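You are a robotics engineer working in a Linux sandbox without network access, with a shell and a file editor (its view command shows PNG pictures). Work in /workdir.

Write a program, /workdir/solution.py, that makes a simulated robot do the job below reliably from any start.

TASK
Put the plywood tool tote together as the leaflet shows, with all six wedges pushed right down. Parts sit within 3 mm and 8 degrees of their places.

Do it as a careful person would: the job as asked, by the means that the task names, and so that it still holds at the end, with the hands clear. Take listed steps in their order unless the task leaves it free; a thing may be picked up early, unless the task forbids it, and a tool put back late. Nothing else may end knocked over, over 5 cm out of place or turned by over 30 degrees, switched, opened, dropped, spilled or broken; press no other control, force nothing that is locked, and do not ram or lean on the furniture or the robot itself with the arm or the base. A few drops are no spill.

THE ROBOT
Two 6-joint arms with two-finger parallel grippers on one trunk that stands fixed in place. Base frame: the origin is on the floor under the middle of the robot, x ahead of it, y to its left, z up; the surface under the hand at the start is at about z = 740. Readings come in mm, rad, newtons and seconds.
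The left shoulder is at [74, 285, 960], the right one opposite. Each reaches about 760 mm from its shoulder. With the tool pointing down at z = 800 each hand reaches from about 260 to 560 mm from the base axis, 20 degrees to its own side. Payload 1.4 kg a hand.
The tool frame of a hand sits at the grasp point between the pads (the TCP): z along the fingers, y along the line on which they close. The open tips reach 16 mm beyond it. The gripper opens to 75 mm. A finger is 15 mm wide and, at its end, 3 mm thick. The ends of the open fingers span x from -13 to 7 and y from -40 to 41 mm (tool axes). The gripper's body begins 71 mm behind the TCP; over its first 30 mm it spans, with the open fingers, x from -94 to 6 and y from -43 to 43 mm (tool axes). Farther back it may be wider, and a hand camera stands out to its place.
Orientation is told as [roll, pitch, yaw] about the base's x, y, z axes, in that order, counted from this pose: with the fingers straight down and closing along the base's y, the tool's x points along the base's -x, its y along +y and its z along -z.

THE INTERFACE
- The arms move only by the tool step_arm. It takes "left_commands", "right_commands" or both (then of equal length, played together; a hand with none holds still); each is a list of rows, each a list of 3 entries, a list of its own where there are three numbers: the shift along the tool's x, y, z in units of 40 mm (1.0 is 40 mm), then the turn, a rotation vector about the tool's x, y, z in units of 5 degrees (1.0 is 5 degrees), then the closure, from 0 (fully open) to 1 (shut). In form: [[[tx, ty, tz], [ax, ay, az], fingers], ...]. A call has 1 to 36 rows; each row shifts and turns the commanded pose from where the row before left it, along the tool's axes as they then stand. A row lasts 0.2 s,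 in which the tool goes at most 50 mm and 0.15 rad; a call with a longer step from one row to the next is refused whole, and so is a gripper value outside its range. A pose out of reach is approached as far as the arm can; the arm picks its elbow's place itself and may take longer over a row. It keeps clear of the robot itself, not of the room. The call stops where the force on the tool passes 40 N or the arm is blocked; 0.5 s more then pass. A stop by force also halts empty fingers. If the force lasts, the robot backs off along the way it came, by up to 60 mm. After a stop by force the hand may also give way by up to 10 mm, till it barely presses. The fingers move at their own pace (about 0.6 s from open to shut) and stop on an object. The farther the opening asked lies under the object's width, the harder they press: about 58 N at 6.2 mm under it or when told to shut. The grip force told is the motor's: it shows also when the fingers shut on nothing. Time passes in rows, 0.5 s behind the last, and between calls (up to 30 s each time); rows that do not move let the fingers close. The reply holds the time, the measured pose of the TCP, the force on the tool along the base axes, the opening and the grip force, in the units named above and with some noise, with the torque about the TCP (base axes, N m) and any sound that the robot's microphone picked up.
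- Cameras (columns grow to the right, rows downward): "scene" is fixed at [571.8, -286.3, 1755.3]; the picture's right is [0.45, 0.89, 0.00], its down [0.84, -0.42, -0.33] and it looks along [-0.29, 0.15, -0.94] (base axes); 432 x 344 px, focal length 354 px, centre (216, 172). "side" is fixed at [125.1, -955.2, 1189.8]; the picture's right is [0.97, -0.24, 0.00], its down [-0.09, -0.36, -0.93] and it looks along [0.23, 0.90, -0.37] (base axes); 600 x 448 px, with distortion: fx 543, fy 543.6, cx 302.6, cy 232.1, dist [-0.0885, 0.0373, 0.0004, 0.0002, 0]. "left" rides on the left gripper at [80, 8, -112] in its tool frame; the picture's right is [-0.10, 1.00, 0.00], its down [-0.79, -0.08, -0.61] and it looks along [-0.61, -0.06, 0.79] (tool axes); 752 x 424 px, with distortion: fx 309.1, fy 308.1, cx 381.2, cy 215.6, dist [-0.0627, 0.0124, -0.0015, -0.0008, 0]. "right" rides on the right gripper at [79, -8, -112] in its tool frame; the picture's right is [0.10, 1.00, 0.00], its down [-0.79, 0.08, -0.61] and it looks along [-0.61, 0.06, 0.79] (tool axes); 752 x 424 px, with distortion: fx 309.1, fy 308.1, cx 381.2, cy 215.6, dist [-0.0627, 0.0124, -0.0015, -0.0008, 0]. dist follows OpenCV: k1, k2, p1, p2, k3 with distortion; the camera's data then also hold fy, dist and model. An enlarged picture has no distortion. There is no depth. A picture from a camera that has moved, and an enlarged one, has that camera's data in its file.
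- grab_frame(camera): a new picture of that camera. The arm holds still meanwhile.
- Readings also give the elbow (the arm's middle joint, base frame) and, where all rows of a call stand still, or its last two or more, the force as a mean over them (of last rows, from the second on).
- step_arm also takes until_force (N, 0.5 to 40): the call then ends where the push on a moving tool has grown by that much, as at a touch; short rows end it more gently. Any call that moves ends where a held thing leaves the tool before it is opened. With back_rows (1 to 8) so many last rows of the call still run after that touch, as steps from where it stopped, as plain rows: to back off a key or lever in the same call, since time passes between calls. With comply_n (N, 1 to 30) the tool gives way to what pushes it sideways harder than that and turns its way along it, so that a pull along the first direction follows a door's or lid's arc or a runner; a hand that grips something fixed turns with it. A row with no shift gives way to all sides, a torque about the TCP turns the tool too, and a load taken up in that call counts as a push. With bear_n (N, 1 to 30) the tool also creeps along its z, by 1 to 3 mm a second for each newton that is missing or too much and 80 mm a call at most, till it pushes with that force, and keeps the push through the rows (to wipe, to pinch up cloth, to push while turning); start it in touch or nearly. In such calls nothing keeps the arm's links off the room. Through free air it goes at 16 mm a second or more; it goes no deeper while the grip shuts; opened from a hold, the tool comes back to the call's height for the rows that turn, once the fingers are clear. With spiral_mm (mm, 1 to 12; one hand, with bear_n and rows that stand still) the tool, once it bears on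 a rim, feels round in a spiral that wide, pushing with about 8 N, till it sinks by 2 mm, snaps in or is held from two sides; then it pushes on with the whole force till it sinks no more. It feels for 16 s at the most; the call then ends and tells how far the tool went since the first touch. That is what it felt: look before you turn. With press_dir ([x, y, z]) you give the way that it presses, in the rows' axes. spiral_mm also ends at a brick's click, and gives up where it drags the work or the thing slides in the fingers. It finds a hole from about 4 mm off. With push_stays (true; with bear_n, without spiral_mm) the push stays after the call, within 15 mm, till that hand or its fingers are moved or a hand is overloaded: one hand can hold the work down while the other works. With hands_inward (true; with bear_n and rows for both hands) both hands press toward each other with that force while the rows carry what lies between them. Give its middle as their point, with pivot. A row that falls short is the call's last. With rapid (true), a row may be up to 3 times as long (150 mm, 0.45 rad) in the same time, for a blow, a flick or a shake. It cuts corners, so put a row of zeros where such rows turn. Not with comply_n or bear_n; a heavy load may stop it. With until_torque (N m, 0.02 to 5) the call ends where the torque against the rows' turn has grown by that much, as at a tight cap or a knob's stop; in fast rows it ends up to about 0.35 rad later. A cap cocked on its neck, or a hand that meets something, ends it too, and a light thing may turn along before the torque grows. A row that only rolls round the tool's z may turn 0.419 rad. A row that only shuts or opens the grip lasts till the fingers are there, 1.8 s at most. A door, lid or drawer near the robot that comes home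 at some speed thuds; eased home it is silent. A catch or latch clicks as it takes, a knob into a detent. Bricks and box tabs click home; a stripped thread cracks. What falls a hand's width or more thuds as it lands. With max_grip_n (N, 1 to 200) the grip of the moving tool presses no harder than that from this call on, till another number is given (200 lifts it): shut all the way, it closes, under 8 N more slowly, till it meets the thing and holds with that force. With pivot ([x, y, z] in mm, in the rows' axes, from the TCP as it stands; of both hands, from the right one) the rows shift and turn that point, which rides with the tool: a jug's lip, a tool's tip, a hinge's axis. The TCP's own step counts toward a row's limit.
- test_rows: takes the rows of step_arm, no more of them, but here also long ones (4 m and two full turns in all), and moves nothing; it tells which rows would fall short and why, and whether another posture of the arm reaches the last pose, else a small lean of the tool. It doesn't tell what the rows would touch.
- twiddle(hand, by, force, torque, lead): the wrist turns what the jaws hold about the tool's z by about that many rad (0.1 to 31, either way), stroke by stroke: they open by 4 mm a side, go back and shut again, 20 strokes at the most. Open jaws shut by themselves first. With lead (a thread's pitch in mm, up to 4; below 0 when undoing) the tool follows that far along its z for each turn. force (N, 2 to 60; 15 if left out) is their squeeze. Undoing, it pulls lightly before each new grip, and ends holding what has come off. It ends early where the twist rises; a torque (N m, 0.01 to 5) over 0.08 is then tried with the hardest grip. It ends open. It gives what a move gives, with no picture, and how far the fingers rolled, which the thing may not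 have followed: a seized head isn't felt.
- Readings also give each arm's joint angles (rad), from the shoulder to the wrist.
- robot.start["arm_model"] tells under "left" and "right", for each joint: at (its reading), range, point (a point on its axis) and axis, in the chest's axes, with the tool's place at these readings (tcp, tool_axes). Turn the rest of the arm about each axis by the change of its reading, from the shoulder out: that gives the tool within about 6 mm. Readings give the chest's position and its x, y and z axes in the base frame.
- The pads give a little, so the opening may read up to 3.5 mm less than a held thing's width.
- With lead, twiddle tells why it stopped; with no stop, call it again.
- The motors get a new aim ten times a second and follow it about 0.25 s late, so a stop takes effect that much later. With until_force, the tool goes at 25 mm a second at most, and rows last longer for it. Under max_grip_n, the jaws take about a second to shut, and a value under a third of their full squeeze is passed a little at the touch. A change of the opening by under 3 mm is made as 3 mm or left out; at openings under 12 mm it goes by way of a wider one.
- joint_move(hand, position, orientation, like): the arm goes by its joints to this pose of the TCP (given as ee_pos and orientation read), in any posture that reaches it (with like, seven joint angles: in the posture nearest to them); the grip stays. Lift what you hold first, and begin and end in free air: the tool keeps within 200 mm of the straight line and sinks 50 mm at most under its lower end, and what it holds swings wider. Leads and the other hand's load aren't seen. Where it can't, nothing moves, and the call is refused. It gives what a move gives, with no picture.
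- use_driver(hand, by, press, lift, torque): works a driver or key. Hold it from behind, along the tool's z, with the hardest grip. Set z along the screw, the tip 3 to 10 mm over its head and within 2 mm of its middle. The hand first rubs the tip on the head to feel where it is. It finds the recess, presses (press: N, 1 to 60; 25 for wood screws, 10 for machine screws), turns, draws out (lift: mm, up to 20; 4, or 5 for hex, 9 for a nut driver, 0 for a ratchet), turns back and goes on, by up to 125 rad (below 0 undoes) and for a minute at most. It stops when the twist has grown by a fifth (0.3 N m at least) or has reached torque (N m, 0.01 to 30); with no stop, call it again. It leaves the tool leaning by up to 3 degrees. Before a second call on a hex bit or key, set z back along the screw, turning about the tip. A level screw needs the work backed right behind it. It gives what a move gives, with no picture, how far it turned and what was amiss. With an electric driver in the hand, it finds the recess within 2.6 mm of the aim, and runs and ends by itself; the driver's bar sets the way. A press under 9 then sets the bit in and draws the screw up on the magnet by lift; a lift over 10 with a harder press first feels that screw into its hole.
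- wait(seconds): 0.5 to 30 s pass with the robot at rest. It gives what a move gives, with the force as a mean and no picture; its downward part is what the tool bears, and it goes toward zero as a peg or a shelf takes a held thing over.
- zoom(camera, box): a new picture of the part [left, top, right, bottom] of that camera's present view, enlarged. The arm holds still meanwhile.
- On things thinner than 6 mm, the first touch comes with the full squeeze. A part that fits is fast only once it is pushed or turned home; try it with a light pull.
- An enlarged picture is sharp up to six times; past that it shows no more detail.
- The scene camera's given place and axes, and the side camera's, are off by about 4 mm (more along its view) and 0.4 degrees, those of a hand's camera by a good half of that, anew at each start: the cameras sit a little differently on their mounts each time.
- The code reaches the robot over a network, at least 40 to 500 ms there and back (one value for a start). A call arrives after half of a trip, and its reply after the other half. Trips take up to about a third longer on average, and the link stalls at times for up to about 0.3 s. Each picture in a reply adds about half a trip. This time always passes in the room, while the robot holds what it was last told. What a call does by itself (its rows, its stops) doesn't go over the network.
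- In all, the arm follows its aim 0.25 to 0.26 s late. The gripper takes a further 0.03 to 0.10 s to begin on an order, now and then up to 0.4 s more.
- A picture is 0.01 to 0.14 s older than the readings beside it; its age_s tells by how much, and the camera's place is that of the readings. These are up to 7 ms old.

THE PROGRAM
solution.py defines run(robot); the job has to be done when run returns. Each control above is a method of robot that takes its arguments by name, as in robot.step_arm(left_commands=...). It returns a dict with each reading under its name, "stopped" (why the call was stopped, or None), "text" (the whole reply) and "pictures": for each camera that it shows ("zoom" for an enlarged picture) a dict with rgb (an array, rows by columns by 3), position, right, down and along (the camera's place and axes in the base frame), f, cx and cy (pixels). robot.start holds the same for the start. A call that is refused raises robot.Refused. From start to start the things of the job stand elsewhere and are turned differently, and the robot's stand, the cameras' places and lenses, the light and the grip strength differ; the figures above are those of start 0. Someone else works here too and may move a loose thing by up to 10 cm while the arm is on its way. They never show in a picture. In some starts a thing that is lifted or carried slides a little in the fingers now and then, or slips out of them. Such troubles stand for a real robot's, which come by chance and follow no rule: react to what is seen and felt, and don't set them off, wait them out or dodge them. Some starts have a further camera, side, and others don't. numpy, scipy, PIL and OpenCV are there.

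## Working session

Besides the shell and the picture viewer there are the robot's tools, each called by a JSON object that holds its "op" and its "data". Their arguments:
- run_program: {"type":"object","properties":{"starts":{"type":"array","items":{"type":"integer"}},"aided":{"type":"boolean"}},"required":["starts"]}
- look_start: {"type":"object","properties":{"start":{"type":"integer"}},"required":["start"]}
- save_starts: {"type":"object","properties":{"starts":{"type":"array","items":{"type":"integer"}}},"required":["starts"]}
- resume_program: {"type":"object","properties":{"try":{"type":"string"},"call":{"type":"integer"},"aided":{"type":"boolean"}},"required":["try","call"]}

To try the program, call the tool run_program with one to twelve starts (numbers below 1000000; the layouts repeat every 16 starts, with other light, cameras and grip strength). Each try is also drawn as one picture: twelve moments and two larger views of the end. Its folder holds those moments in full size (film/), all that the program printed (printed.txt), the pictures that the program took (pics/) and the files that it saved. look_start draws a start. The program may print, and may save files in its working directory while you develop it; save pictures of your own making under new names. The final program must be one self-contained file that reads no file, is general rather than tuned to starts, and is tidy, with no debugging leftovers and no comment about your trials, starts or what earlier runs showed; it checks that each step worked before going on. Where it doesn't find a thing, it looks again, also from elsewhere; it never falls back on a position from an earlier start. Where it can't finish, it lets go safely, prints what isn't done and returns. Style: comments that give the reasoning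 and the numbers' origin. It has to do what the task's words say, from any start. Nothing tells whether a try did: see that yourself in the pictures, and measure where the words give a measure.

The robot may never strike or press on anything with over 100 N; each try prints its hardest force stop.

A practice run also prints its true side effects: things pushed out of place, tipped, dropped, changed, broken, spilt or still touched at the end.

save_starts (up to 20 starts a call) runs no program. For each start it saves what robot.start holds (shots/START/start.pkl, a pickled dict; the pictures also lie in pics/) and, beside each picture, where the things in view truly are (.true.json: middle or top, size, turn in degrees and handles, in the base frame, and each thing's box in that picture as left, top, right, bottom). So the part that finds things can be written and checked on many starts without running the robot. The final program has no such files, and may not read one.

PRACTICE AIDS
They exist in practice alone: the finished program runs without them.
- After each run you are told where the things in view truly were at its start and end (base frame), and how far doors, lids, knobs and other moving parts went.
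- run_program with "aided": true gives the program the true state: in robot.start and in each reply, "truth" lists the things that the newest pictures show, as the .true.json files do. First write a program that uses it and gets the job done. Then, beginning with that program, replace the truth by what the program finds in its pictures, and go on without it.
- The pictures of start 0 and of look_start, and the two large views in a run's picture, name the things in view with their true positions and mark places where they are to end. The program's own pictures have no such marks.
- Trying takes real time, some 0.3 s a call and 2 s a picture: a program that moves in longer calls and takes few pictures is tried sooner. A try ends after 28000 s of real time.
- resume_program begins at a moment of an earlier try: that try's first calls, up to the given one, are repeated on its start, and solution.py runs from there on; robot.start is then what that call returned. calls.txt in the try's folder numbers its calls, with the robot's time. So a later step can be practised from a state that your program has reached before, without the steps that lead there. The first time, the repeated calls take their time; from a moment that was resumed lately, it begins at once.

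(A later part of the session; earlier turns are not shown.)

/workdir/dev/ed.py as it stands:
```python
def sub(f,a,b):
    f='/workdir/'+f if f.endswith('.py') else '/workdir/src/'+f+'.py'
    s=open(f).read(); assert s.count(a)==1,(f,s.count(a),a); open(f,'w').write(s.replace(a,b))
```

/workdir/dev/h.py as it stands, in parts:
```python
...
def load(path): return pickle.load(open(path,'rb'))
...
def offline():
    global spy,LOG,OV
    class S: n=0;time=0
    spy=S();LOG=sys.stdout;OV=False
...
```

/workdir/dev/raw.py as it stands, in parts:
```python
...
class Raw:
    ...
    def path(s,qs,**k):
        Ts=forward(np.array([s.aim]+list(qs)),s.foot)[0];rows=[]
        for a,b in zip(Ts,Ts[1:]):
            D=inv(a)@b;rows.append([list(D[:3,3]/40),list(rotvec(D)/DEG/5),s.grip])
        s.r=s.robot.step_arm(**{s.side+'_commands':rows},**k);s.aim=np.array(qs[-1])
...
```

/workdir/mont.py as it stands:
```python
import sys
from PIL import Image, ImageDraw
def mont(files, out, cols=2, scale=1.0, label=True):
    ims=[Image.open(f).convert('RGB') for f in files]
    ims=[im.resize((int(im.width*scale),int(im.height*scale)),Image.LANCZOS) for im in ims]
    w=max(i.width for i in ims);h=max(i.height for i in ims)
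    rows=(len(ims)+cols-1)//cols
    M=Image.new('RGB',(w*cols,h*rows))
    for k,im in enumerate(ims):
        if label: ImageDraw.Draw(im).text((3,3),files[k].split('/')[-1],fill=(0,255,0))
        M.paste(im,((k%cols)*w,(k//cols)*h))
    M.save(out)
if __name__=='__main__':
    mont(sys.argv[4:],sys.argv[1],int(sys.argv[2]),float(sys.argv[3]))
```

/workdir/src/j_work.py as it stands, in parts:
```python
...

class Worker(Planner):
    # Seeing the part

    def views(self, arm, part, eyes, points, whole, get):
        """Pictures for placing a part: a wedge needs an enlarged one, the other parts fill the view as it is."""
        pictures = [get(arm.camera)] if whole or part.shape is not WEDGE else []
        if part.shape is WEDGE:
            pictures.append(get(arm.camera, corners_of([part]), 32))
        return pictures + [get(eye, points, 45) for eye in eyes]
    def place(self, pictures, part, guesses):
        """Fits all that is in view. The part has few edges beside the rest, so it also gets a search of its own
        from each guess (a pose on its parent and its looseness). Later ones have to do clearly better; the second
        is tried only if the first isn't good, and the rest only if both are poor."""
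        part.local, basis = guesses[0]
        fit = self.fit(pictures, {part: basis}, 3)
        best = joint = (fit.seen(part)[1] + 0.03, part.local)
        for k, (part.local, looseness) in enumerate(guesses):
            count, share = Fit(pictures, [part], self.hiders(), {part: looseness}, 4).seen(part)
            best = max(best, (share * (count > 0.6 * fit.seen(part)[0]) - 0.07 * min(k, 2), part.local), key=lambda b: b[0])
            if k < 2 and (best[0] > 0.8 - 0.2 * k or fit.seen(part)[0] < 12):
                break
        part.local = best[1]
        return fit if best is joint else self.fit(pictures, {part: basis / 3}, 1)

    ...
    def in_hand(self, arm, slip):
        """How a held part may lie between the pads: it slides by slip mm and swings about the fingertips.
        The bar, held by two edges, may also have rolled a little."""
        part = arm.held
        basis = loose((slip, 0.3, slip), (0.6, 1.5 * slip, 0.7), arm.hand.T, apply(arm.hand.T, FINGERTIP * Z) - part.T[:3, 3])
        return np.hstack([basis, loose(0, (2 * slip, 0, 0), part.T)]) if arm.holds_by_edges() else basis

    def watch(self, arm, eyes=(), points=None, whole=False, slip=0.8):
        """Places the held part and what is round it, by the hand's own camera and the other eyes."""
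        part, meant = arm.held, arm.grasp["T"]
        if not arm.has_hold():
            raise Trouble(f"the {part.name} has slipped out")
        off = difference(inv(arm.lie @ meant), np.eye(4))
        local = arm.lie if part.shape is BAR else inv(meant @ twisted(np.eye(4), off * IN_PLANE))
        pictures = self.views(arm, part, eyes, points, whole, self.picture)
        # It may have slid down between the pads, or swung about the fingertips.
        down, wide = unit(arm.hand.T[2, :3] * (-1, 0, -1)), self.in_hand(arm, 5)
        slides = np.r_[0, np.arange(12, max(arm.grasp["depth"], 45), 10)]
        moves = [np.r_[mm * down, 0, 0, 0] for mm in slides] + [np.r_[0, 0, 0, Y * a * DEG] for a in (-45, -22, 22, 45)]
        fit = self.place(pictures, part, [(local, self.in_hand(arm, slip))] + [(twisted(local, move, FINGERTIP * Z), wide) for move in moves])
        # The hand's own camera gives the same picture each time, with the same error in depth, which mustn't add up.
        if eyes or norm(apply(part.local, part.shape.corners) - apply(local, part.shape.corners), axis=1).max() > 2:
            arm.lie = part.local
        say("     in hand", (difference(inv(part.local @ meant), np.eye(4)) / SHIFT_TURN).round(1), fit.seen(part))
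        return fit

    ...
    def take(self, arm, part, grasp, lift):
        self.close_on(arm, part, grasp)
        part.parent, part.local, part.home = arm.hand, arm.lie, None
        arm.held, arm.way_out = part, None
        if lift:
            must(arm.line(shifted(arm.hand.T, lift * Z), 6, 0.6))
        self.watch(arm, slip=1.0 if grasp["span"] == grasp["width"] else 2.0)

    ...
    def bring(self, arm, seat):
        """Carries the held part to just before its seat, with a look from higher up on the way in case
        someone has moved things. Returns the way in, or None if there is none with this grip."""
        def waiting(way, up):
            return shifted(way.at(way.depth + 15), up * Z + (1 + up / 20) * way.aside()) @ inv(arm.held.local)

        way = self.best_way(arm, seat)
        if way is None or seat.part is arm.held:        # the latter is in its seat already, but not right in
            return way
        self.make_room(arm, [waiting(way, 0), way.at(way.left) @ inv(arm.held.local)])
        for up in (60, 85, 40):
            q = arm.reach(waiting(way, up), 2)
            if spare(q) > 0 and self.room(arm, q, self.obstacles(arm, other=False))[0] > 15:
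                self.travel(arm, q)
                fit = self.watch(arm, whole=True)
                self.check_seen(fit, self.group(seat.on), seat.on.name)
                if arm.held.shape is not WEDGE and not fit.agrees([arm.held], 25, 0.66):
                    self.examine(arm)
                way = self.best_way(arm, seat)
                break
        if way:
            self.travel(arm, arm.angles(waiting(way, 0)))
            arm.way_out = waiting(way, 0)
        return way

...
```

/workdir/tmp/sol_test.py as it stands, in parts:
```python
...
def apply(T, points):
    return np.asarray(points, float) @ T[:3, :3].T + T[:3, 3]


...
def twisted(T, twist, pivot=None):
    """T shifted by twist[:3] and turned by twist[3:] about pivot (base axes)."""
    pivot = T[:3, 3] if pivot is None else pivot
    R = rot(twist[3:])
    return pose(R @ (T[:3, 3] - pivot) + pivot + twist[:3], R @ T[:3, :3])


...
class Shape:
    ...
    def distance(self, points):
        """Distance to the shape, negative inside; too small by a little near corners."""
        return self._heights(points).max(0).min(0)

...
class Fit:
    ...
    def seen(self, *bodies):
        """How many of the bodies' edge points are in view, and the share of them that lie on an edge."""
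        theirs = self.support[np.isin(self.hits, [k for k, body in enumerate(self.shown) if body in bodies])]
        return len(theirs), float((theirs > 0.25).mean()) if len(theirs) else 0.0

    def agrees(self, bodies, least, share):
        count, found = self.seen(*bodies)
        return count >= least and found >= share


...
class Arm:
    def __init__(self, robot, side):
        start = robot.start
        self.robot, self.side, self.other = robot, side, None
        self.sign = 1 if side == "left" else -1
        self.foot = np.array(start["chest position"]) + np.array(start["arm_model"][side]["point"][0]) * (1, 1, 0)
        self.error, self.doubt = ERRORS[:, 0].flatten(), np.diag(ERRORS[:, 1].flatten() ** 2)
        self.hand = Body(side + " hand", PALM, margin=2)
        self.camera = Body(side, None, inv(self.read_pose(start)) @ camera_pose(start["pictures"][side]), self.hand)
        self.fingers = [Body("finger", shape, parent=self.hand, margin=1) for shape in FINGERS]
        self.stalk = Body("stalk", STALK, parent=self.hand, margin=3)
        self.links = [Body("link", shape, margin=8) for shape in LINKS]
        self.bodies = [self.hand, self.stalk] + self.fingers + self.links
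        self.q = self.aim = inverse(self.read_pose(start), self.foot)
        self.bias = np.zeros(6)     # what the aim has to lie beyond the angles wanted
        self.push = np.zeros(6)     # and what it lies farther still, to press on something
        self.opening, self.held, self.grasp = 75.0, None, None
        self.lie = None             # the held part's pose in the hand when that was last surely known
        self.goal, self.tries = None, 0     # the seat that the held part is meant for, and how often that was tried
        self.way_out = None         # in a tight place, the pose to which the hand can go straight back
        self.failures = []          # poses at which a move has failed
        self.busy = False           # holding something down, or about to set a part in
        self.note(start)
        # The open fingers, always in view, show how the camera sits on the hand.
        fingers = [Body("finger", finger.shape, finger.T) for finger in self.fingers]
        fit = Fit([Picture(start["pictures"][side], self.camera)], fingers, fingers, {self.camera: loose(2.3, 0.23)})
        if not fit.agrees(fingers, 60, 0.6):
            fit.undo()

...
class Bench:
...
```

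{"op": "run_program", "data": {"starts": [62,49,52,48]}}

```text
start 62: the program ran to its end; ended at 1124 s after 779 calls; force stops 0; side effects: none; picture: runs/041_start62/film.png
truly, at the start (base frame, mm): tote floor middle [526.0, 107.0, 758.0], turned 79.0 degrees; handle bar middle [654.0, 63.0, 767.0], turned -88.0 degrees; tote end middle [534.0, 439.0, 824.0], turned -7.0 degrees; tote side middle [526.0, 385.0, 776.0], turned -7.0 degrees; tote divider middle [519.0, 330.0, 776.0], turned -7.0 degrees; tote end middle [476.0, -356.0, 824.0], turned -9.0 degrees; tote side middle [485.0, -301.0, 776.0], turned -9.0 degrees; tote divider middle [493.0, -247.0, 776.0], turned -9.0 degrees; wedge middle [376.0, 181.0, 763.0], turned -106.0 degrees; wedge middle [368.0, 98.0, 770.0], turned -94.0 degrees; wedge middle [365.0, 52.0, 770.0], turned -94.0 degrees; wedge middle [414.0, 20.0, 748.0], turned 77.0 degrees; wedge middle [359.0, -40.0, 770.0], turned -94.0 degrees; wedge middle [356.0, -86.0, 770.0], turned -94.0 degrees; wedge block middle [364.0, 29.0, 754.0], turned -94.0 degrees; right panel holder middle [485.0, -301.0, 752.0], turned -99.0 degrees
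truly, at the end (base frame, mm): tote floor middle [487.0, 26.0, 758.0], turned 89.0 degrees; handle bar middle [486.0, 27.0, 866.0], turned -91.0 degrees; tote end middle [487.0, 131.0, 815.0], turned -1.0 degrees; tote side middle [541.0, 26.0, 803.0], turned -91.0 degrees; tote divider middle [486.0, 60.0, 803.0], turned -1.0 degrees; tote end middle [485.0, -78.0, 815.0], turned -1.0 degrees; tote side middle [430.0, 27.0, 803.0], turned 89.0 degrees; tote divider middle [486.0, -8.0, 803.0], turned -1.0 degrees; wedge middle [458.0, 143.0, 778.0], turned -91.0 degrees; wedge middle [518.0, 142.0, 778.0], turned 89.0 degrees; wedge middle [488.0, 143.0, 876.0], turned -91.0 degrees; wedge middle [484.0, -89.0, 876.0], turned 89.0 degrees; wedge middle [456.0, -90.0, 778.0], turned -91.0 degrees; wedge middle [515.0, -90.0, 778.0], turned -91.0 degrees
The tote is together and all six wedges are down.

start 49: the program ran to its end; ended at 1280 s after 782 calls; force stops 0; side effects: none; picture: runs/041_start49/film.png
truly, at the start (base frame, mm): tote floor middle [406.0, -15.0, 758.0], turned -97.0 degrees; handle bar middle [543.0, -81.0, 767.0], turned -87.0 degrees; tote end middle [425.0, 348.0, 824.0], turned -10.0 degrees; tote side middle [415.0, 294.0, 776.0], turned -10.0 degrees; tote divider middle [405.0, 240.0, 776.0], turned -10.0 degrees; tote end middle [392.0, -425.0, 824.0], turned -21.0 degrees; tote side middle [411.0, -374.0, 776.0], turned -21.0 degrees; tote divider middle [430.0, -322.0, 776.0], turned -21.0 degrees; wedge middle [239.0, 108.0, 763.0], turned 28.0 degrees; wedge middle [303.0, 80.0, 763.0], turned -132.0 degrees; wedge middle [315.0, 33.0, 748.0], turned 126.0 degrees; wedge middle [270.0, -43.0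, 770.0], turned -90.0 degrees; wedge middle [270.0, -89.0, 770.0], turned -90.0 degrees; wedge middle [238.0, -121.0, 763.0], turned -159.0 degrees; wedge block middle [270.0, -20.0, 754.0], turned -90.0 degrees; right panel holder middle [411.0, -374.0, 752.0], turned -111.0 degrees
truly, at the end (base frame, mm): tote floor middle [399.0, -8.0, 758.0], turned -89.0 degrees; handle bar middle [398.0, -9.0, 866.0], turned -89.0 degrees; tote end middle [397.0, 97.0, 815.0], turned 1.0 degrees; tote side middle [342.0, -9.0, 803.0], turned -89.0 degrees; tote divider middle [397.0, 26.0, 803.0], turned 1.0 degrees; tote end middle [400.0, -113.0, 815.0], turned 1.0 degrees; tote side middle [453.0, -8.0, 803.0], turned 91.0 degrees; tote divider middle [398.0, -42.0, 803.0], turned 1.0 degrees; wedge middle [396.0, 107.0, 876.0], turned 90.0 degrees; wedge middle [427.0, 109.0, 778.0], turned 91.0 degrees; wedge middle [368.0, 108.0, 778.0], turned 91.0 degrees; wedge middle [399.0, -125.0, 876.0], turned -90.0 degrees; wedge middle [370.0, -125.0, 778.0], turned 91.0 degrees; wedge middle [429.0, -124.0, 778.0], turned 91.0 degrees
The tote is together and all six wedges are down.

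start 52: the program ran to its end; ended at 1406 s after 879 calls; force stops 0; side effects: none; picture: runs/041_start52/film.png
truly, at the start (base frame, mm): tote floor middle [551.0, 44.0, 758.0], turned -85.0 degrees; handle bar middle [688.0, -6.0, 767.0], turned -88.0 degrees; tote end middle [537.0, 385.0, 824.0], turned 0.0 degrees; tote side middle [537.0, 330.0, 776.0], turned 0.0 degrees; tote divider middle [537.0, 275.0, 776.0], turned 0.0 degrees; tote end middle [571.0, -401.0, 824.0], turned 12.0 degrees; tote side middle [560.0, -347.0, 776.0], turned 12.0 degrees; tote divider middle [549.0, -293.0, 776.0], turned 12.0 degrees; wedge middle [451.0, 124.0, 763.0], turned 41.0 degrees; wedge middle [448.0, 28.0, 763.0], turned 16.0 degrees; wedge middle [450.0, -19.0, 763.0], turned -17.0 degrees; wedge middle [418.0, -16.0, 770.0], turned -89.0 degrees; wedge middle [454.0, -90.0, 763.0], turned -28.0 degrees; wedge middle [420.0, -108.0, 770.0], turned -89.0 degrees; wedge block middle [418.0, 7.0, 754.0], turned -89.0 degrees; left panel holder middle [537.0, 330.0, 752.0], turned -90.0 degrees
truly, at the end (base frame, mm): tote floor middle [531.0, 17.0, 758.0], turned -87.0 degrees; handle bar middle [531.0, 17.0, 866.0], turned -87.0 degrees; tote end middle [525.0, 122.0, 815.0], turned 3.0 degrees; tote side middle [476.0, 14.0, 803.0], turned -87.0 degrees; tote divider middle [529.0, 51.0, 803.0], turned 3.0 degrees; tote end middle [537.0, -88.0, 815.0], turned 3.0 degrees; tote side middle [586.0, 20.0, 803.0], turned 93.0 degrees; tote divider middle [533.0, -17.0, 803.0], turned 3.0 degrees; wedge middle [495.0, 132.0, 778.0], turned 93.0 degrees; wedge middle [555.0, 135.0, 778.0], turned -87.0 degrees; wedge middle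 [524.0, 133.0, 876.0], turned -86.0 degrees; wedge middle [537.0, -98.0, 876.0], turned -86.0 degrees; wedge middle [568.0, -97.0, 778.0], turned -87.0 degrees; wedge middle [508.0, -100.0, 778.0], turned -87.0 degrees
Hitch: the side is not where it should be.
Hitch: the side is not where it should be.
Hitch: the side hasn't stayed where it was put.
The tote is together and all six wedges are down.

start 48: the program ran to its end; ended at 1875 s after 1097 calls; force stops 0; side effects: none; picture: runs/041_start48/film.png
truly, at the start (base frame, mm): tote floor middle [372.0, -170.0, 758.0], turned -85.0 degrees; handle bar middle [495.0, -148.0, 767.0], turned -97.0 degrees; tote end middle [362.0, 258.0, 824.0], turned -12.0 degrees; tote side middle [350.0, 205.0, 776.0], turned -12.0 degrees; tote divider middle [338.0, 151.0, 776.0], turned -12.0 degrees; tote end middle [379.0, -508.0, 824.0], turned -9.0 degrees; tote side middle [387.0, -454.0, 776.0], turned -9.0 degrees; tote divider middle [396.0, -399.0, 776.0], turned -9.0 degrees; wedge middle [187.0, 28.0, 763.0], turned -118.0 degrees; wedge middle [252.0, -7.0, 763.0], turned -114.0 degrees; wedge middle [188.0, -106.0, 763.0], turned 28.0 degrees; wedge middle [220.0, -143.0, 770.0], turned -90.0 degrees; wedge middle [276.0, -216.0, 746.0], turned -10.0 degrees; wedge middle [220.0, -235.0, 770.0], turned -90.0 degrees; wedge block middle [220.0, -120.0, 754.0], turned -90.0 degrees; left panel holder middle [350.0, 205.0, 752.0], turned -102.0 degrees
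truly, at the end (base frame, mm): tote floor middle [367.0, -95.0, 758.0], turned -89.0 degrees; handle bar middle [367.0, -95.0, 866.0], turned -89.0 degrees; tote end middle [364.0, 10.0, 815.0], turned 1.0 degrees; tote side middle [311.0, -96.0, 803.0], turned -89.0 degrees; tote divider middle [365.0, -61.0, 803.0], turned 1.0 degrees; tote end middle [369.0, -200.0, 815.0], turned 1.0 degrees; tote side middle [422.0, -94.0, 803.0], turned 91.0 degrees; tote divider middle [367.0, -129.0, 803.0], turned 1.0 degrees; wedge middle [399.0, -211.0, 778.0], turned -89.0 degrees; wedge middle [395.0, 22.0, 778.0], turned -89.0 degrees; wedge middle [369.0, -211.0, 876.0], turned -92.0 degrees; wedge middle [340.0, -212.0, 778.0], turned 91.0 degrees; wedge middle [334.0, 20.0, 778.0], turned 91.0 degrees; wedge middle [363.0, 21.0, 876.0], turned 91.0 degrees
Hitch: stopped in row 23 (right hand): the held thing left the tool; the commanded pose is now the measured one.
Hitch: the right hand has fallen short of its aim.
Hitch: stopped in row 7 (right hand): the held thing left the tool; the commanded pose is now the measured one.
Hitch: the right hand has fallen short of its aim.
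Hitch: the left hand has fallen short of its aim.
The tote is together and all six wedges are down.
```

```bash
cd /workdir; cp -r src tmp/src_041; C=190 ./sl 041_start52 | grep -v "back off" | sed -n '9,60p'
```

```text
[ 222 345.7] ===== end [531. 121. 740.] part [534. 382. 749.] left 1.7 left 0 ask 0.0 lean 40 w 9.0 
[ 259 408.2] stirred 2.5 [3.3 0.1 0.8] [21.7 20.8][0. 0.2] left[-0.1 0.3] (215, 0.81)
[ 271 421.7] ===== wedge [557. 135. 776.] part [404. 72. 768.] left 5.6 left 0.0 ask 0.0 lean 5 w 16.0  d0.38 [45.9][25.9][11.8][0.5][-0.2]
[ 343 555.0] ===== wedge [568. -98. 776.] part [409. -66. 768.] right 5.2 left 0.0 ask 0.6 lean 35 w 16.0 
[ 386 628.0] ===== wedge [497. 130. 776.] part [397. 120. 768.] left 3.8 left 0.0 ask 0.0 lean 25 w 16.0  d0.58 [44.2][29.][16.2][3.5][0.1] left[0.1] (24, 1.0)
[ 425 688.8] ===== wedge [ 509. -101. 776.] part [ 407. -110. 768.] right 2.9 left 0.0 ask 0.0 lean 45 w 16.0  d0.28 [46.4][26.2][12.5][0.6][0.2] left[0.5] (62, 0.98)
[ 463 741.3] ===== side [588. 20. 776.] part [ 555. -353. 749.] right 3.3 left 0 ask 0.0 lean 50 w 56.6  d0.34 [82.4 80.8][61.1 60.7][57.7 58.1][50.2 49.9][29.7 29.7][21.8 20.9][-0.8 -0.2] l
[ 508 809.8] ===== side [474. 12. 776.] part [536. 326. 749.] left 1.3 left 0 ask 0.0 lean 30 w 9.0  d0.36 
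[ 526 846.1] TROUBLE the side is not where it should be  d0.36 
[ 546 886.1] TROUBLE the side is not where it should be [38. 38.5][19.7 19.3][21.2 21.4][21.4 21.2][10.8 11.2][-2.5 -3.7] left[-5.7 -5. ] (72, 0.41)
[ 581 943.9] TROUBLE the side hasn't stayed where it was put 
[ 591 958.8] FOUND side [518. 378. 761.] [-0. 0.4 0.9] 
[ 591 958.8] ===== side [474. 12. 776.] part [518. 378. 761.] left 2.4 left 0 ask 0.0 lean 35 w 56.6  d0.33 [78.8 77.1][57. 58.4][58.1 59. ][48. 47.8][36. 35.4][22.6 21.7][-0.1 -0.1] left[-0
[ 637 1035.1] ===== divider [530. -17. 776.] part [ 543. -298. 749.] right 1.3 left 0 ask 0.0 lean 40 w 9.0  d0.35 [78.8 78.1][57.6 58. ][47.4 46.9][35.4 35.2][27.4 26.7]
[ 671 1091.8] stirred 2.5 [-1.1 -2.3 0. ] [19. 19.1][0.1 0.3] left[-0.1 -0.5] (159, 0.86)
[ 681 1101.0] ===== divider [527. 48. 776.] part [533. 270. 749.] left 1.2 left 0 ask 0.0 lean 30 w 9.0 
[ 724 1164.6] ===== bar [528. 16. 866.] part [547. 473. 748.] left 3.4 left 0 ask 0.4 lean 30 w 20.0  d0.41 [262.3][253.][244.]
[ 748 1209.4] stirred 2.5 [-3.5 -0.2 -0.4] [232.7][188.1][144.1][101.][58.] d0.39 [57.5][42.3][33.3]
[ 774 1245.2] stirred 2.5 [-1.1 -0. 0. ] [24.6][-0.8][-1.4][-0.9][0.5] left[0.5] (357, 0.96)
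[ 793 1264.9] ===== wedge [ 533. -103. 875.] part [404. -19. 768.] right 3.2 left 0.0 ask 0.6 lean 40 w 16.0  d0.31 [41.6][22.6][25.5][15.6][0.3][0.3][0.1] left[-0.] (73, 0.95)
[ 834 1325.2] ===== wedge [521. 129. 874.] part [401. 28. 768.] left 2.1 left 0.0 ask 0.0 lean 40 w 16.0  d0.28 [33.8][29.3][14.3][2.6][-0.1] left[-0.1] (74, 1.0)
```

```bash
cd /workdir; C=190 ./sl 041_start48 | grep -v "back off"
```

```text
[ 21 27.5] ===== block [214. -14. 768.] part [246. -16. 761.] left 0.9 left 0.0 ask 0.0 lean 0 w 12.0 [42.6][26.6][26.5][14.6][-0.4] left[-0.5] (34, 1.0)
[ 52 74.2] ===== block [ 217. -196. 768.] part [ 184. -115. 761.] right 3.9 left 0.0 ask 0.6 lean 20 w 16.0 [39.4][26.2][13.5][0.4] left[0.1] (38, 1.0)
[ 80 120.4] ===== block [ 214. -105. 768.] part [181. 20. 761.] right 7.9 left 0.0 ask 0.0 lean 10 w 12.0 
[ 107 157.9] ===== table [561. 359. 746.] part [ 272. -221. 746.] left 4.5 left 0 ask 0.0 lean 20 w 16.0 [24.4][0.5] left[-0.1] (71, 0.97)
[ 131 202.2] ===== block [213. -61. 768.] part [560. 359. 746.] left 6.4 left 13.4 ask 3.1 lean 65 w 16.0 
[ 160 241.9] SLIDE [-2. 81.] -5 cost [5.7] 1.7 right floor 0.1 
[ 180 279.6] ===== end [367. 5. 740.] part [354. 250. 749.] left 1.8 left 0 ask 0.0 lean 20 w 9.0  d0.20 [49.4 49.5][42.1 42. ][6.2 5.1][-0.2 -0.4] left[-0.1 -0.1] (223, 0.86)
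[ 220 348.6] ===== end [ 368. -205. 740.] part [ 377. -515. 749.] right 1.8 left 0 ask 0.0 lean 20 w 9.0 
[ 260 411.3] ===== table [ 232. -595. 761.] part [ 213. -106. 769.] right 0.6 left 0 ask 0.0 lean 5 w 12.0 
[ 272 464.6] !! stopped: stopped in row 23 (right hand): the held thing left the tool; the commanded pose is now the measured o 
[ 272 464.6] !! heard: thud 
[ 273 465.5] TROUBLE stopped in row 23 (right hand): the held thing left the tool; the commanded pose is now the measured one 
[ 284 472.9] FOUND wedge [ 257. -562. 746.] [-1. 0. 0.] 
[ 284 472.9] ===== table [ 361. -666. 746.] part [ 257. -562. 746.] right 1.5 left 0 ask 0.0 lean 15 w 16.0 [24.1][0.1] left[-0.] (58, 1.0)
[ 306 509.0] ===== table [ 284. -676. 746.] part [ 361. -665. 746.] right 1.5 left 0 ask 0.0 lean 15 w 16.0 
[ 329 542.3] ===== table [ 216. -412. 761.] part [ 285. -673. 746.] right 1.9 left 0 ask 0.0 lean 40 w 16.0 
[ 352 574.9] ===== block [ 213. -106. 768.] part [ 217. -413. 761.] right 1.0 left 0.0 ask 0.0 lean 5 w 12.0 
[ 381 615.2] ===== table [ 207. -646. 761.] part [214. -61. 768.] right 0.7 left 0 ask 0.0 lean 0 w 12.0 [18.9][0.2] left[-0.2] (56, 0.94)
[ 403 673.0] ===== wedge [335. 14. 776.] part [ 208. -644. 761.] right 4.5 left 0.0 ask 0.0 lean 5 w 16.0 
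[ 446 763.5] ===== table [ 255. -554. 761.] part [ 214. -108. 768.] right 0.7 left 0 ask 0.0 lean 0 w 12.0 [21.9][-0.1] left[-0.1] (56, 0.98)
[ 469 824.5] ===== wedge [ 399. -216. 776.] part [ 255. -550. 761.] right 2.6 left 0.0 ask 0.0 lean 30 w 16.0  d0.50 [41.1][27.][14.7][1.][-0.2] left[-0.2] (25, 1.0)
[ 505 878.4] ===== table [ 206. -507. 761.] part [ 213. -153. 768.] right 1.0 left 0 ask 0.0 lean 5 w 12.0 
[ 529 945.9] ===== wedge [ 338. -217. 776.] part [ 205. -504. 761.] right 2.9 left 0.0 ask 0.0 lean 25 w 16.0  d0.50 [39.5][26.5][13.1][0.4][-0.5] left[0.1] (25, 1.0)
[ 565 996.2] ===== table [ 248. -564. 761.] part [213. -14. 768.] right 1.2 left 0 ask 0.0 lean 15 w 16.0 
[ 574 1045.0] TROUBLE the right hand has fallen short of its aim 
[ 583 1057.4] ===== table [ 218. -590. 761.] part [214. -14. 768.] right 1.0 left 0 ask 0.0 lean 0 w 12.0 [22.4][0.3] left[0.2] (56, 1.0)
[ 606 1126.4] ===== wedge [395. 16. 776.] part [ 217. -589. 761.] right 5.4 left 0.0 ask 0.0 lean 5 w 16.0 
[ 615 1145.9] !! stopped: stopped in row 7 (right hand): the held thing left the tool; the commanded pose is now the measured on 
[ 616 1146.9] TROUBLE stopped in row 7 (right hand): the held thing left the tool; the commanded pose is now the measured one 
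[ 626 1150.7] FOUND wedge [ 201. -573. 746.] [-1. 0. 0.] 
[ 626 1150.7] ===== table [ 268. -726. 746.] part [ 201. -573. 746.] right 1.6 left 0 ask 0.0 lean 20 w 16.0 [22.5][0.1] left[-0.1] (58, 1.0)
[ 648 1185.3] ===== block [ 213. -107. 768.] part [ 269. -723. 746.] right 7.4 left 8.2 ask 2.1 lean 40 w 16.0 
[ 675 1226.1] ===== wedge [395. 16. 776.] part [ 213. -106. 770.] right 6.5 left 0.0 ask 0.0 lean 5 w 16.0 
[ 705 1281.3] stirred 2.5 [-3.7 -1.6 0. ] [19.3]
[ 709 1289.1] stirred 3.5 [-5.2 -3.8 0. ] [16.][2.5][-0.] left[-0.5] (40, 1.0)
[ 722 1299.6] ===== side [ 308. -105. 776.] part [344. 198. 749.] left 1.2 left 0 ask 0.0 lean 10 w 9.0 
[ 773 1376.2] ===== side [ 419. -100. 776.] part [ 385. -461. 749.] right 0.8 left 0 ask 0.0 lean 10 w 9.0 
[ 817 1442.8] ===== divider [361. -69. 776.] part [332. 144. 749.] left 1.1 left 0 ask 0.0 lean 20 w 9.0  d0.31 [73.5 73.9][59. 58.1][47.8 47.8][34.6 34.9][32.4 32.5][22.7 22.6][-0.2 -0.1] l
[ 862 1511.0] ===== divider [ 364. -135. 776.] part [ 394. -407. 749.] right 0.7 left 0 ask 0.0 lean 10 w 9.0 
[ 901 1568.4] ===== bar [ 363. -102. 866.] part [ 491. -154. 767.] right 1.0 left 0 ask 0.0 lean 10 w 20.0  d0.53 [266.2][253.4][252.8][244.5]
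[ 929 1617.1] stirred 2.5 [-2.1 -0.1 4.8] [237.][187.2][142.5][101.][58.2] d0.37 [58.4][43.9][28.][-0.1] left[-0.2] (298, 0.94)
[ 962 1656.2] ===== wedge [358. 14. 874.] part [ 212. -244. 768.] right 3.2 left 0.0 ask 0.0 lean 10 w 16.0 
[ 969 1671.7] TROUBLE the right hand has fallen short of its aim 
[ 978 1685.0] ===== wedge [359. 14. 874.] part [ 212. -245. 768.] left 3.7 left 0.0 ask 0.0 lean 20 w 16.0 
[ 987 1707.6] TROUBLE the left hand has fallen short of its aim 
[ 996 1719.1] ===== wedge [359. 14. 874.] part [ 212. -245. 768.] right 4.1 left 0.0 ask 0.0 lean 5 w 16.0  d0.22 [42.3][37.6][18.2][23.9][14.9][0.3][1.3][0.2] left[0.3] (78, 0.97)
[1044 1794.8] ===== wedge [ 366. -217. 874.] part [ 213. -199. 768.] right 3.5 left 5.2 ask 1.5 lean 0 w 12.0  d0.22 [42.2][27.3][15.1][7.1][5.7] left[0.4] (66, 1.0)
[1080 1841.5] PRESS right 12 lean 10 0.2  left[0.3] (55, 0.98) left[0.1] (55, 0.96)
```

```bash
cd /workdir; W=200 ./lg 041_start52 508 | head -44; grep -n "fit 05[1-4]" runs/041_start52/log.txt | cut -c1-220 | head -24; ls runs/041_start52 | grep -E "^o05[1-4]" | tr '\n' ' '
```

```text
[ 508 809.8] left at [-0.1 -0.2] [[0.3, -0.2, 0.0], [0.3, 0.5, 0.0]] [-0.6 -0. 0.2] (261, 0.85)
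[ 508 809.8] CHECKPOINT 508 cpu 155
[ 508 809.8] ===== side [474. 12. 776.] part [536. 326. 749.] left 1.3 left 0 ask 0.0 lean 30 w 9.0
[ 515 822.3] take miss 1.08 [ 0.86 -1.2 -2.7 -0.09 -0.01 -0.24]
[ 516 823.9] gap 8.4
[ 518 826.0] in hand [-24.2 -1.9 -51. -1. -0.8 0.6] (64, 0.90)
[ 518 826.0] CHECKPOINT 518 cpu 156
[ 518 826.0] route sag 0 True
[ 519 833.2] route sag 0 True
[ 521 840.8] in hand [-24.5 -0.4 -51.6 0.7 -0.5 -0.4] (67, 0.79)
[ 522 842.8] way side left 0 ask 0.0
[ 524 846.1] doubt with other 0.36
[ 526 846.1] in hand [-26.2 0.1 -72.2 -0.3 0.3 0.2] (273, 0.41)
[ 526 846.1] TROUBLE the side is not where it should be
[ 526 846.1] CHECKPOINT 526 cpu 164
[ 530 854.3] in hand [-25. 0. -71.9 -0.3 -0.3 -0. ] (269, 0.40)
[ 531 859.8] route sag 0 True
[ 539 870.2] CHECKPOINT 539 cpu 168
[ 539 870.2] route sag 0.5 False
[ 541 878.6] in hand [-24.9 -0.1 -71.8 -0.2 -1.1 -0. ] (73, 0.82)
[ 542 880.6] way side left 0 ask 0.0
[ 544 886.1] doubt with other 0.36
[ 546 886.1] in hand [-24.4 -0.1 -72.1 -0.3 -1.8 -0.1] (275, 0.29)
[ 546 886.1] TROUBLE the side is not where it should be
[ 546 886.1] CHECKPOINT 546 cpu 172
[ 550 893.2] in hand [-30. -0.1 -74.2 -0.4 -0.1 0.2] (256, 0.52)
[ 551 898.5] route sag 0 True
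[ 559 908.9] CHECKPOINT 559 cpu 177
[ 561 913.4] in hand [-29.9 -0.1 -74. -0.3 0.2 -0.1] (73, 0.82)
[ 562 915.4] way holder left 0 ask 0.0
[ 563 915.4] in hand [-29.9 -0.1 -73.9 -0.3 0.2 -0.2] (73, 0.80)
[ 563 915.4] at [38. 38.5] [[0.1, -2.2, 0.0], [0.1, -3.1, 0.0]] [ 0.6 -0.5 0.8]
[ 567 923.0] in hand [-29.8 -0.1 -73.9 -0.2 0.1 -0.1] (73, 0.80)
[ 567 923.0] at [19.7 19.3] [[2.5, 1.8, 0.0], [2.5, 1.9, 0.0]] [-0.1 0.4 -0.1]
[ 571 930.5] in hand [-29.8 -0.1 -73.9 -0.2 0.2 -0.2] (73, 0.80)
[ 571 930.5] at [21.2 21.4] [[-0.7, -0.9, 0.0], [-0.7, -1.3, 0.0]] [ 0.2 -0.2 0.3]
[ 573 933.3] in hand [-29.7 -0.1 -73.9 -0.2 0. -0.2] (73, 0.83)
[ 573 933.3] at [21.4 21.2] [[1.3, 0.3, 0.0], [1.3, 0.4, 0.0]] [-0.1 0.2 -0.1]
[ 575 936.3] in hand [-29.8 -0.1 -73.9 -0.2 0.2 -0.2] (73, 0.82)
[ 575 936.3] at [10.8 11.2] [[-0.1, -1.6, 0.0], [-0.1, -1.7, 0.0]] [ 0.1 -0.4 0.1]
[ 577 938.9] in hand [-29.9 -0.1 -73.9 -0.2 0.2 -0.2] (72, 0.81)
[ 577 938.9] at [-2.5 -3.7] [[7.4, 0.2, 0.0], [7.5, 0.1, 0.0]] [0. 1.1 0.1]
[ 581 943.9] left at [-5.7 -5. ] [[8.6, -0.7, 0.0], [8.6, -0.7, 0.0]] [-0.6 -0.6 -0. ] (72, 0.41)
[ 581 943.9] TROUBLE the side hasn't stayed where it was put
458:[ 511  816.0]   fit 0511_2 l 0.2s rest:[-1.2,-1.2,0.0][0.0,0.0,0.3] bar:[1.1,-0.2,0.0][0.0,0.0,0.2] holde:[-0.5,-1.5,0.0][0.0,0.0,-0.2] end:[-0.5,-0.9,0.0][0.2,0.0,-0.0] side:[-0.8,-0.9,0.1][-0.1,0.6,-0.1] side:[-1.2
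459:[ 513  818.7]   fit 0513_3 l 0.2s  | flo74/81 sid97/80
460:[ 515  822.3]   fit 0515_4 l 0.1s  | flo44/84 sid97/89
463:[ 518  826.0]   fit 0518_5 l 0.2s  | flo52/85 sid61/44
464:[ 518  826.0]   fit 0518_6 l 0.1s  | flo52/85 sid64/91
469:[ 521  840.8]   fit 0521_7 l 0.2s side:[1.9,-0.5,-0.5][-0.4,-0.9,0.0] | sid67/79
472:[ 524  846.1]   fit 0524_8 r 0.6s floor:[1.1,1.1,0.0][0.0,0.0,0.2] block:[1.0,0.1,0.0][0.0,0.0,-0.1] end:[1.3,1.3,0.0][-0.5,-0.0,0.1] end:[1.2,0.9,0.0][-0.0,-0.0,0.2] side:[1.2,1.2,-0.0][-0.0,0.0,0.2] wedge:[0.7,1.2,
474:[ 526  846.1]   fit 0526_9 lr 1.4s block:[-1.0,-0.3,0.0][0.0,0.0,0.1] bar:[-36.1,-1.8,0.0][0.0,0.0,-0.1] end:[-1.2,-0.2,0.0][-0.0,-0.0,-0.2] side:[-1.3,-0.6,0.0][0.0,-0.3,-0.0] wedge:[-1.1,0.0,0.0][0.0,0.0,-0.1] side
475:[ 526  846.1]   fit 0526_0 lr 0.5s  | flo166/80 end104/43 sid273/41 sid206/50
479:[ 530  854.3]   fit 0530_1 lr 0.7s bar:[0.8,-1.1,0.0][0.0,0.0,-0.4] holde:[-1.0,-1.2,0.0][0.0,0.0,0.0] holde:[0.7,0.9,0.0][0.0,0.0,0.1] end:[0.8,0.6,0.0][-0.0,-0.0,0.4] side:[0.5,1.0,0.1][-0.0,0.0,0.1] wedge:[0.7,0.9
482:[ 535  870.2]   fit 0535_2 s 0.2s floor:[-1.1,-0.7,0.0][0.0,0.0,-0.2] block:[-1.9,-0.3,0.0][0.0,0.0,0.1] rest:[-0.9,-1.4,0.0][0.0,0.0,-0.3] holde:[-0.5,1.0,0.0][0.0,0.0,0.1] holde:[-1.1,0.1,0.0][0.0,0.0,0.5] end:[-1.
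483:[ 536  870.2]   fit 0536_3 s 0.1s  | flo170/61 blo168/99
484:[ 537  870.2]   fit 0537_4 s 0.1s  | flo17/88 res107/100
485:[ 538  870.2]   fit 0538_5 s 0.4s bar:[20.7,2.0,0.0][0.0,0.0,0.8] | flo83/73 hol301/95 sid105/20
486:[ 539  870.2]   fit 0539_6 s 0.1s holde:[-1.2,0.6,0.0][0.0,0.0,-0.6] end:[-0.3,1.0,0.0][0.4,0.0,0.2] | flo75/84 hol297/89
489:[ 541  878.6]   fit 0541_7 l 0.2s floor:[-0.4,-0.9,0.0][0.0,0.0,-0.0] wedge:[-0.4,-0.9,0.0][0.0,0.0,-0.0] side:[0.1,1.1,0.8][0.5,0.0,-0.1] | flo9/100 sid73/82
492:[ 544  886.1]   fit 0544_8 r 0.4s floor:[1.0,1.4,0.0][0.0,0.0,0.3] block:[1.0,0.7,0.0][0.0,0.0,-0.2] holde:[1.3,1.3,0.0][0.0,0.0,0.0] end:[0.9,1.5,0.0][-0.2,-0.0,0.4] end:[1.4,1.4,0.0][0.0,0.0,0.5] side:[1.3,1.5,-0.0
494:[ 546  886.1]   fit 0546_9 lr 0.8s holde:[0.5,0.9,0.0][0.0,0.0,0.1] holde:[-0.2,-1.3,0.0][0.0,0.0,-0.1] left:[0.8,0.7,-0.3][0.0,-0.1,0.1] end:[-1.1,-0.6,0.0][-0.0,-0.0,-0.4] side:[-0.9,-0.8,0.1][0.0,-0.2,-0.3] side:[
o0511_2.jpg o0513_3.jpg o0515_4.jpg o0518_5.jpg o0518_6.jpg o0521_7.jpg o0524_8.jpg o0526_0.jpg o0526_9.jpg o0530_1.jpg o0535_2.jpg o0536_3.jpg o0537_4.jpg o0538_5.jpg o0539_6.jpg o0541_7.jpg o0544_8.jpg o0546_9.jpg 
```

```bash
cd /workdir/runs/041_start52; python /workdir/mont.py /workdir/tmp/m.jpg 1 1.0 o0518_6.jpg o0526_0.jpg o0530_1.jpg; ls pics | sed -n '1,3p'
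```

```text
000_left.json
000_left.png
000_right.json
```

View /workdir/tmp/m.jpg

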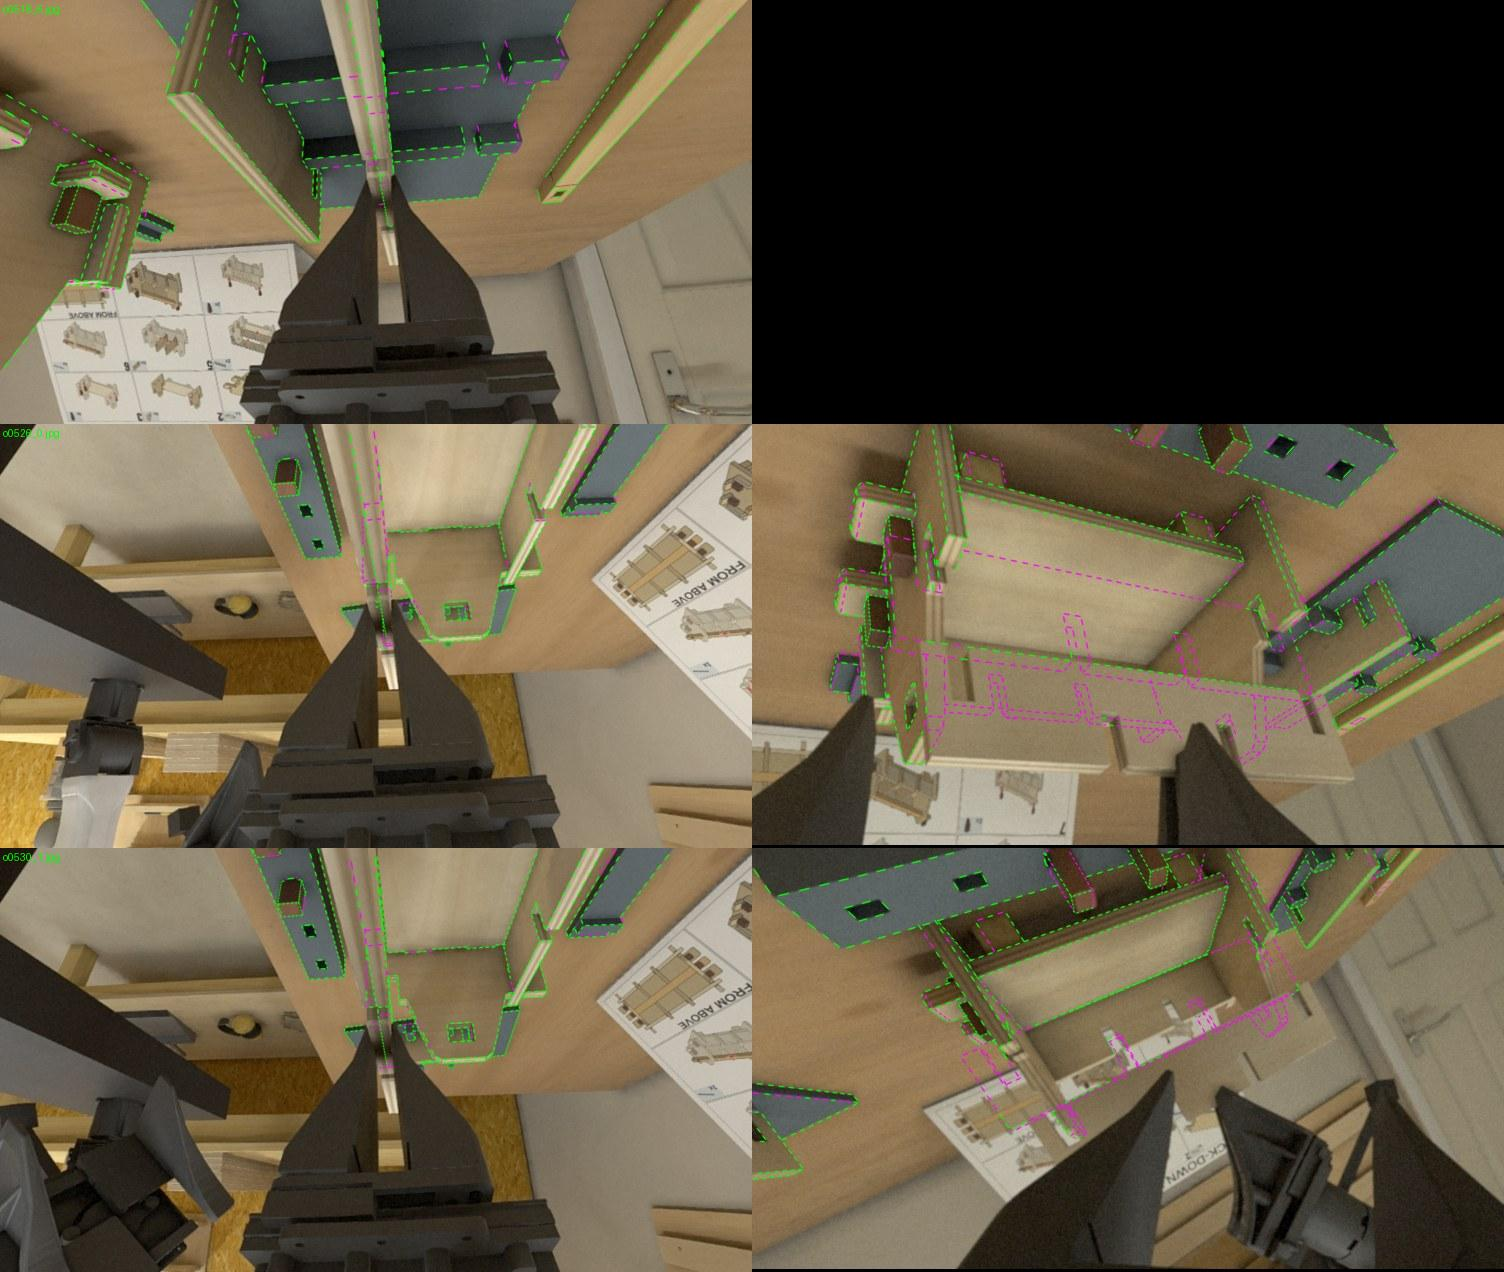

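```bash
cd /workdir/runs/041_start52; python - <<'EOF'
import cv2,numpy as np
a=cv2.imread('o0518_5.jpg');b=cv2.imread('o0515_4.jpg')
import glob
p=sorted(glob.glob('pics/*_left.png'));print(len(p),p[:3])
c=lambda i:cv2.resize(i[0:280,300:460],None,fx=3,fy=3,interpolation=cv2.INTER_CUBIC)
import sys;sys.path.insert(0,'/workdir/dev')
import h
job,pic,_,_=h.load('p0518.pkl')
cv2.imwrite('/workdir/tmp/m.jpg',np.hstack([c(b),c(a),c(pic.rgb[...,::-1].copy())]))
EOF
```

```text
121 ['pics/000_left.png', 'pics/020_left.png', 'pics/027_left.png']
```

View /workdir/tmp/m.jpg

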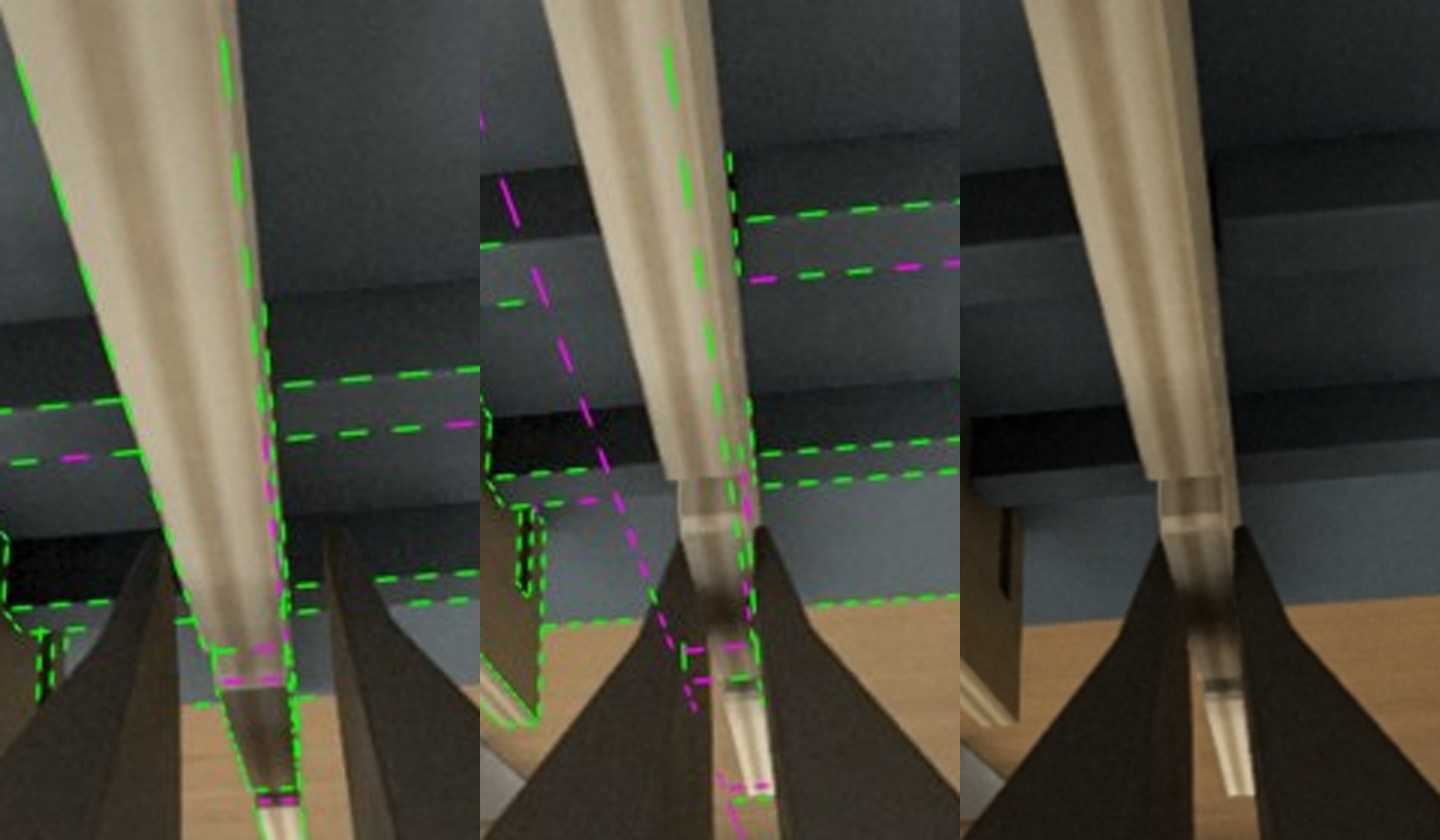

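```bash
cd /workdir; cat > tmp/e4.py <<'EOF'
import sys; sys.path.insert(0,'/workdir/dev')
from ed import sub
sub('j_work','''            best = max(best, (share * (count > 0.6 * fit.seen(part)[0]) - 0.07 * min(k, 2), part.local), key=lambda b: b[0])
''','''            possible = count > 0.6 * fit.seen(part)[0] and all(is_pinched(part) for arm in self.arms if arm.held is part)
            best = max(best, (share * possible - 0.07 * min(k, 2), part.local), key=lambda b: b[0])
''')
sub('j_work','''class Worker(Planner):''','''def is_pinched(part):
    """Whether a part that rides on a hand reaches in between its pads."""
    pads = np.array([(x, 0, z) for x in (-6, 0, 5) for z in (FINGERTIP, 8, 0, -10)])
    return part.shape.distance(apply(inv(part.local), pads)).min() < 1


class Worker(Planner):''')
sub('j_work','''        fit = self.place(pictures, part, [(local, self.in_hand(arm, slip))] + [(twisted(local, move, FINGERTIP * Z), wide) for move in moves])
''','''        starts = [local] + [inv(meant)] * int(norm(off[:3]) > 8)        # an earlier slide may have been misjudged
        guesses = [(twisted(start, move, FINGERTIP * Z), wide) for start in starts for move in moves]
        fit = self.place(pictures, part, [(local, self.in_hand(arm, slip))] + guesses)
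''')
sub('j_work','''        if eyes or norm(apply(part.local, part.shape.corners) - apply(local, part.shape.corners), axis=1).max() > 2:
            arm.lie = part.local
''','''        moved = norm(apply(part.local, part.shape.corners) - apply(local, part.shape.corners), axis=1).max()
        if eyes or moved > 2:
            arm.lie = part.local
        arm.has_slid = not eyes and (arm.has_slid or moved > 8)
''')
sub('j_work','''                if arm.held.shape is not WEDGE and not fit.agrees([arm.held], 25, 0.66):''','''                if arm.held.shape is not WEDGE and (arm.has_slid or not fit.agrees([arm.held], 25, 0.66)):''')
sub('j_work','''        arm.held, arm.way_out = part, None
        if lift:''','''        arm.held, arm.way_out, arm.has_slid = part, None, False
        if lift:''')
sub('e_arm','''        self.goal, self.tries = None, 0 ''','''        self.has_slid = False       # it has left that pose, and only the hand's own camera has seen where to
        self.goal, self.tries = None, 0 ''')
EOF
python tmp/e4.py; cd dev; cat > t67.py <<'EOF'
import h,glob,sys
from h import *
h.offline()
R='/workdir/runs/041_start52/'
Arm.has_slid=False
Bench.fit=h._fit
def replay(files,eyes,slip,whole,lie=None):
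    job,pic,_,_=load(R+files[-1]);arm=[a for a in job.arms if a.held][0]
    pics=[load(R+f)[1] for f in files[:-1]]+[pic]
    for p in pics: p.camera=[a.camera for a in job.arms if a.camera.name==p.camera.name][0]
    it=iter(pics);job.picture=lambda *a,**k:next(it)
    if lie is not None: arm.lie=arm.held.local=lie
    t=time.time();job.watch(arm,[arm.other.camera]*eyes,None,whole,slip);print(round(time.time()-t,1),'s',arm.has_slid,arm.grasp['depth'])
    return arm.lie
lie=replay(['p0518.pkl'],0,1.0,False)
replay(['p0521.pkl'],0,.8,True,lie)
replay(['p0525.pkl','p0526.pkl'],1,.8,True,lie)
replay(['p0525.pkl','p0526.pkl'],1,.8,True)
replay(['p0529.pkl','p0530.pkl'],1,2,True)
EOF
python t67.py
```

```text
[   0    0.0]      in hand [-11.4  -1.4 -32.7  -0.9  -2.6   0.1] (62, 0.9032258064516129)
0.6 s True 42.0
[   0    0.0]      in hand [-11.3  -0.9 -33.2  -0.2  -2.5  -0.3] (61, 0.9180327868852459)
0.2 s False 42.0
[   0    0.0]      in hand [ -8.7   0.  -21.2   0.4   0.2  -0.1] (236, 0.8559322033898306)
1.3 s False 42.0
[   0    0.0]      in hand [ -8.5  -0.  -21.    0.4   0.2  -0.1] (236, 0.847457627118644)
3.9 s False 42.0
[   0    0.0]      in hand [ -9.5   0.  -20.5  -0.1   0.6  -0. ] (181, 0.8397790055248618)
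2.7 s False 42.0
```

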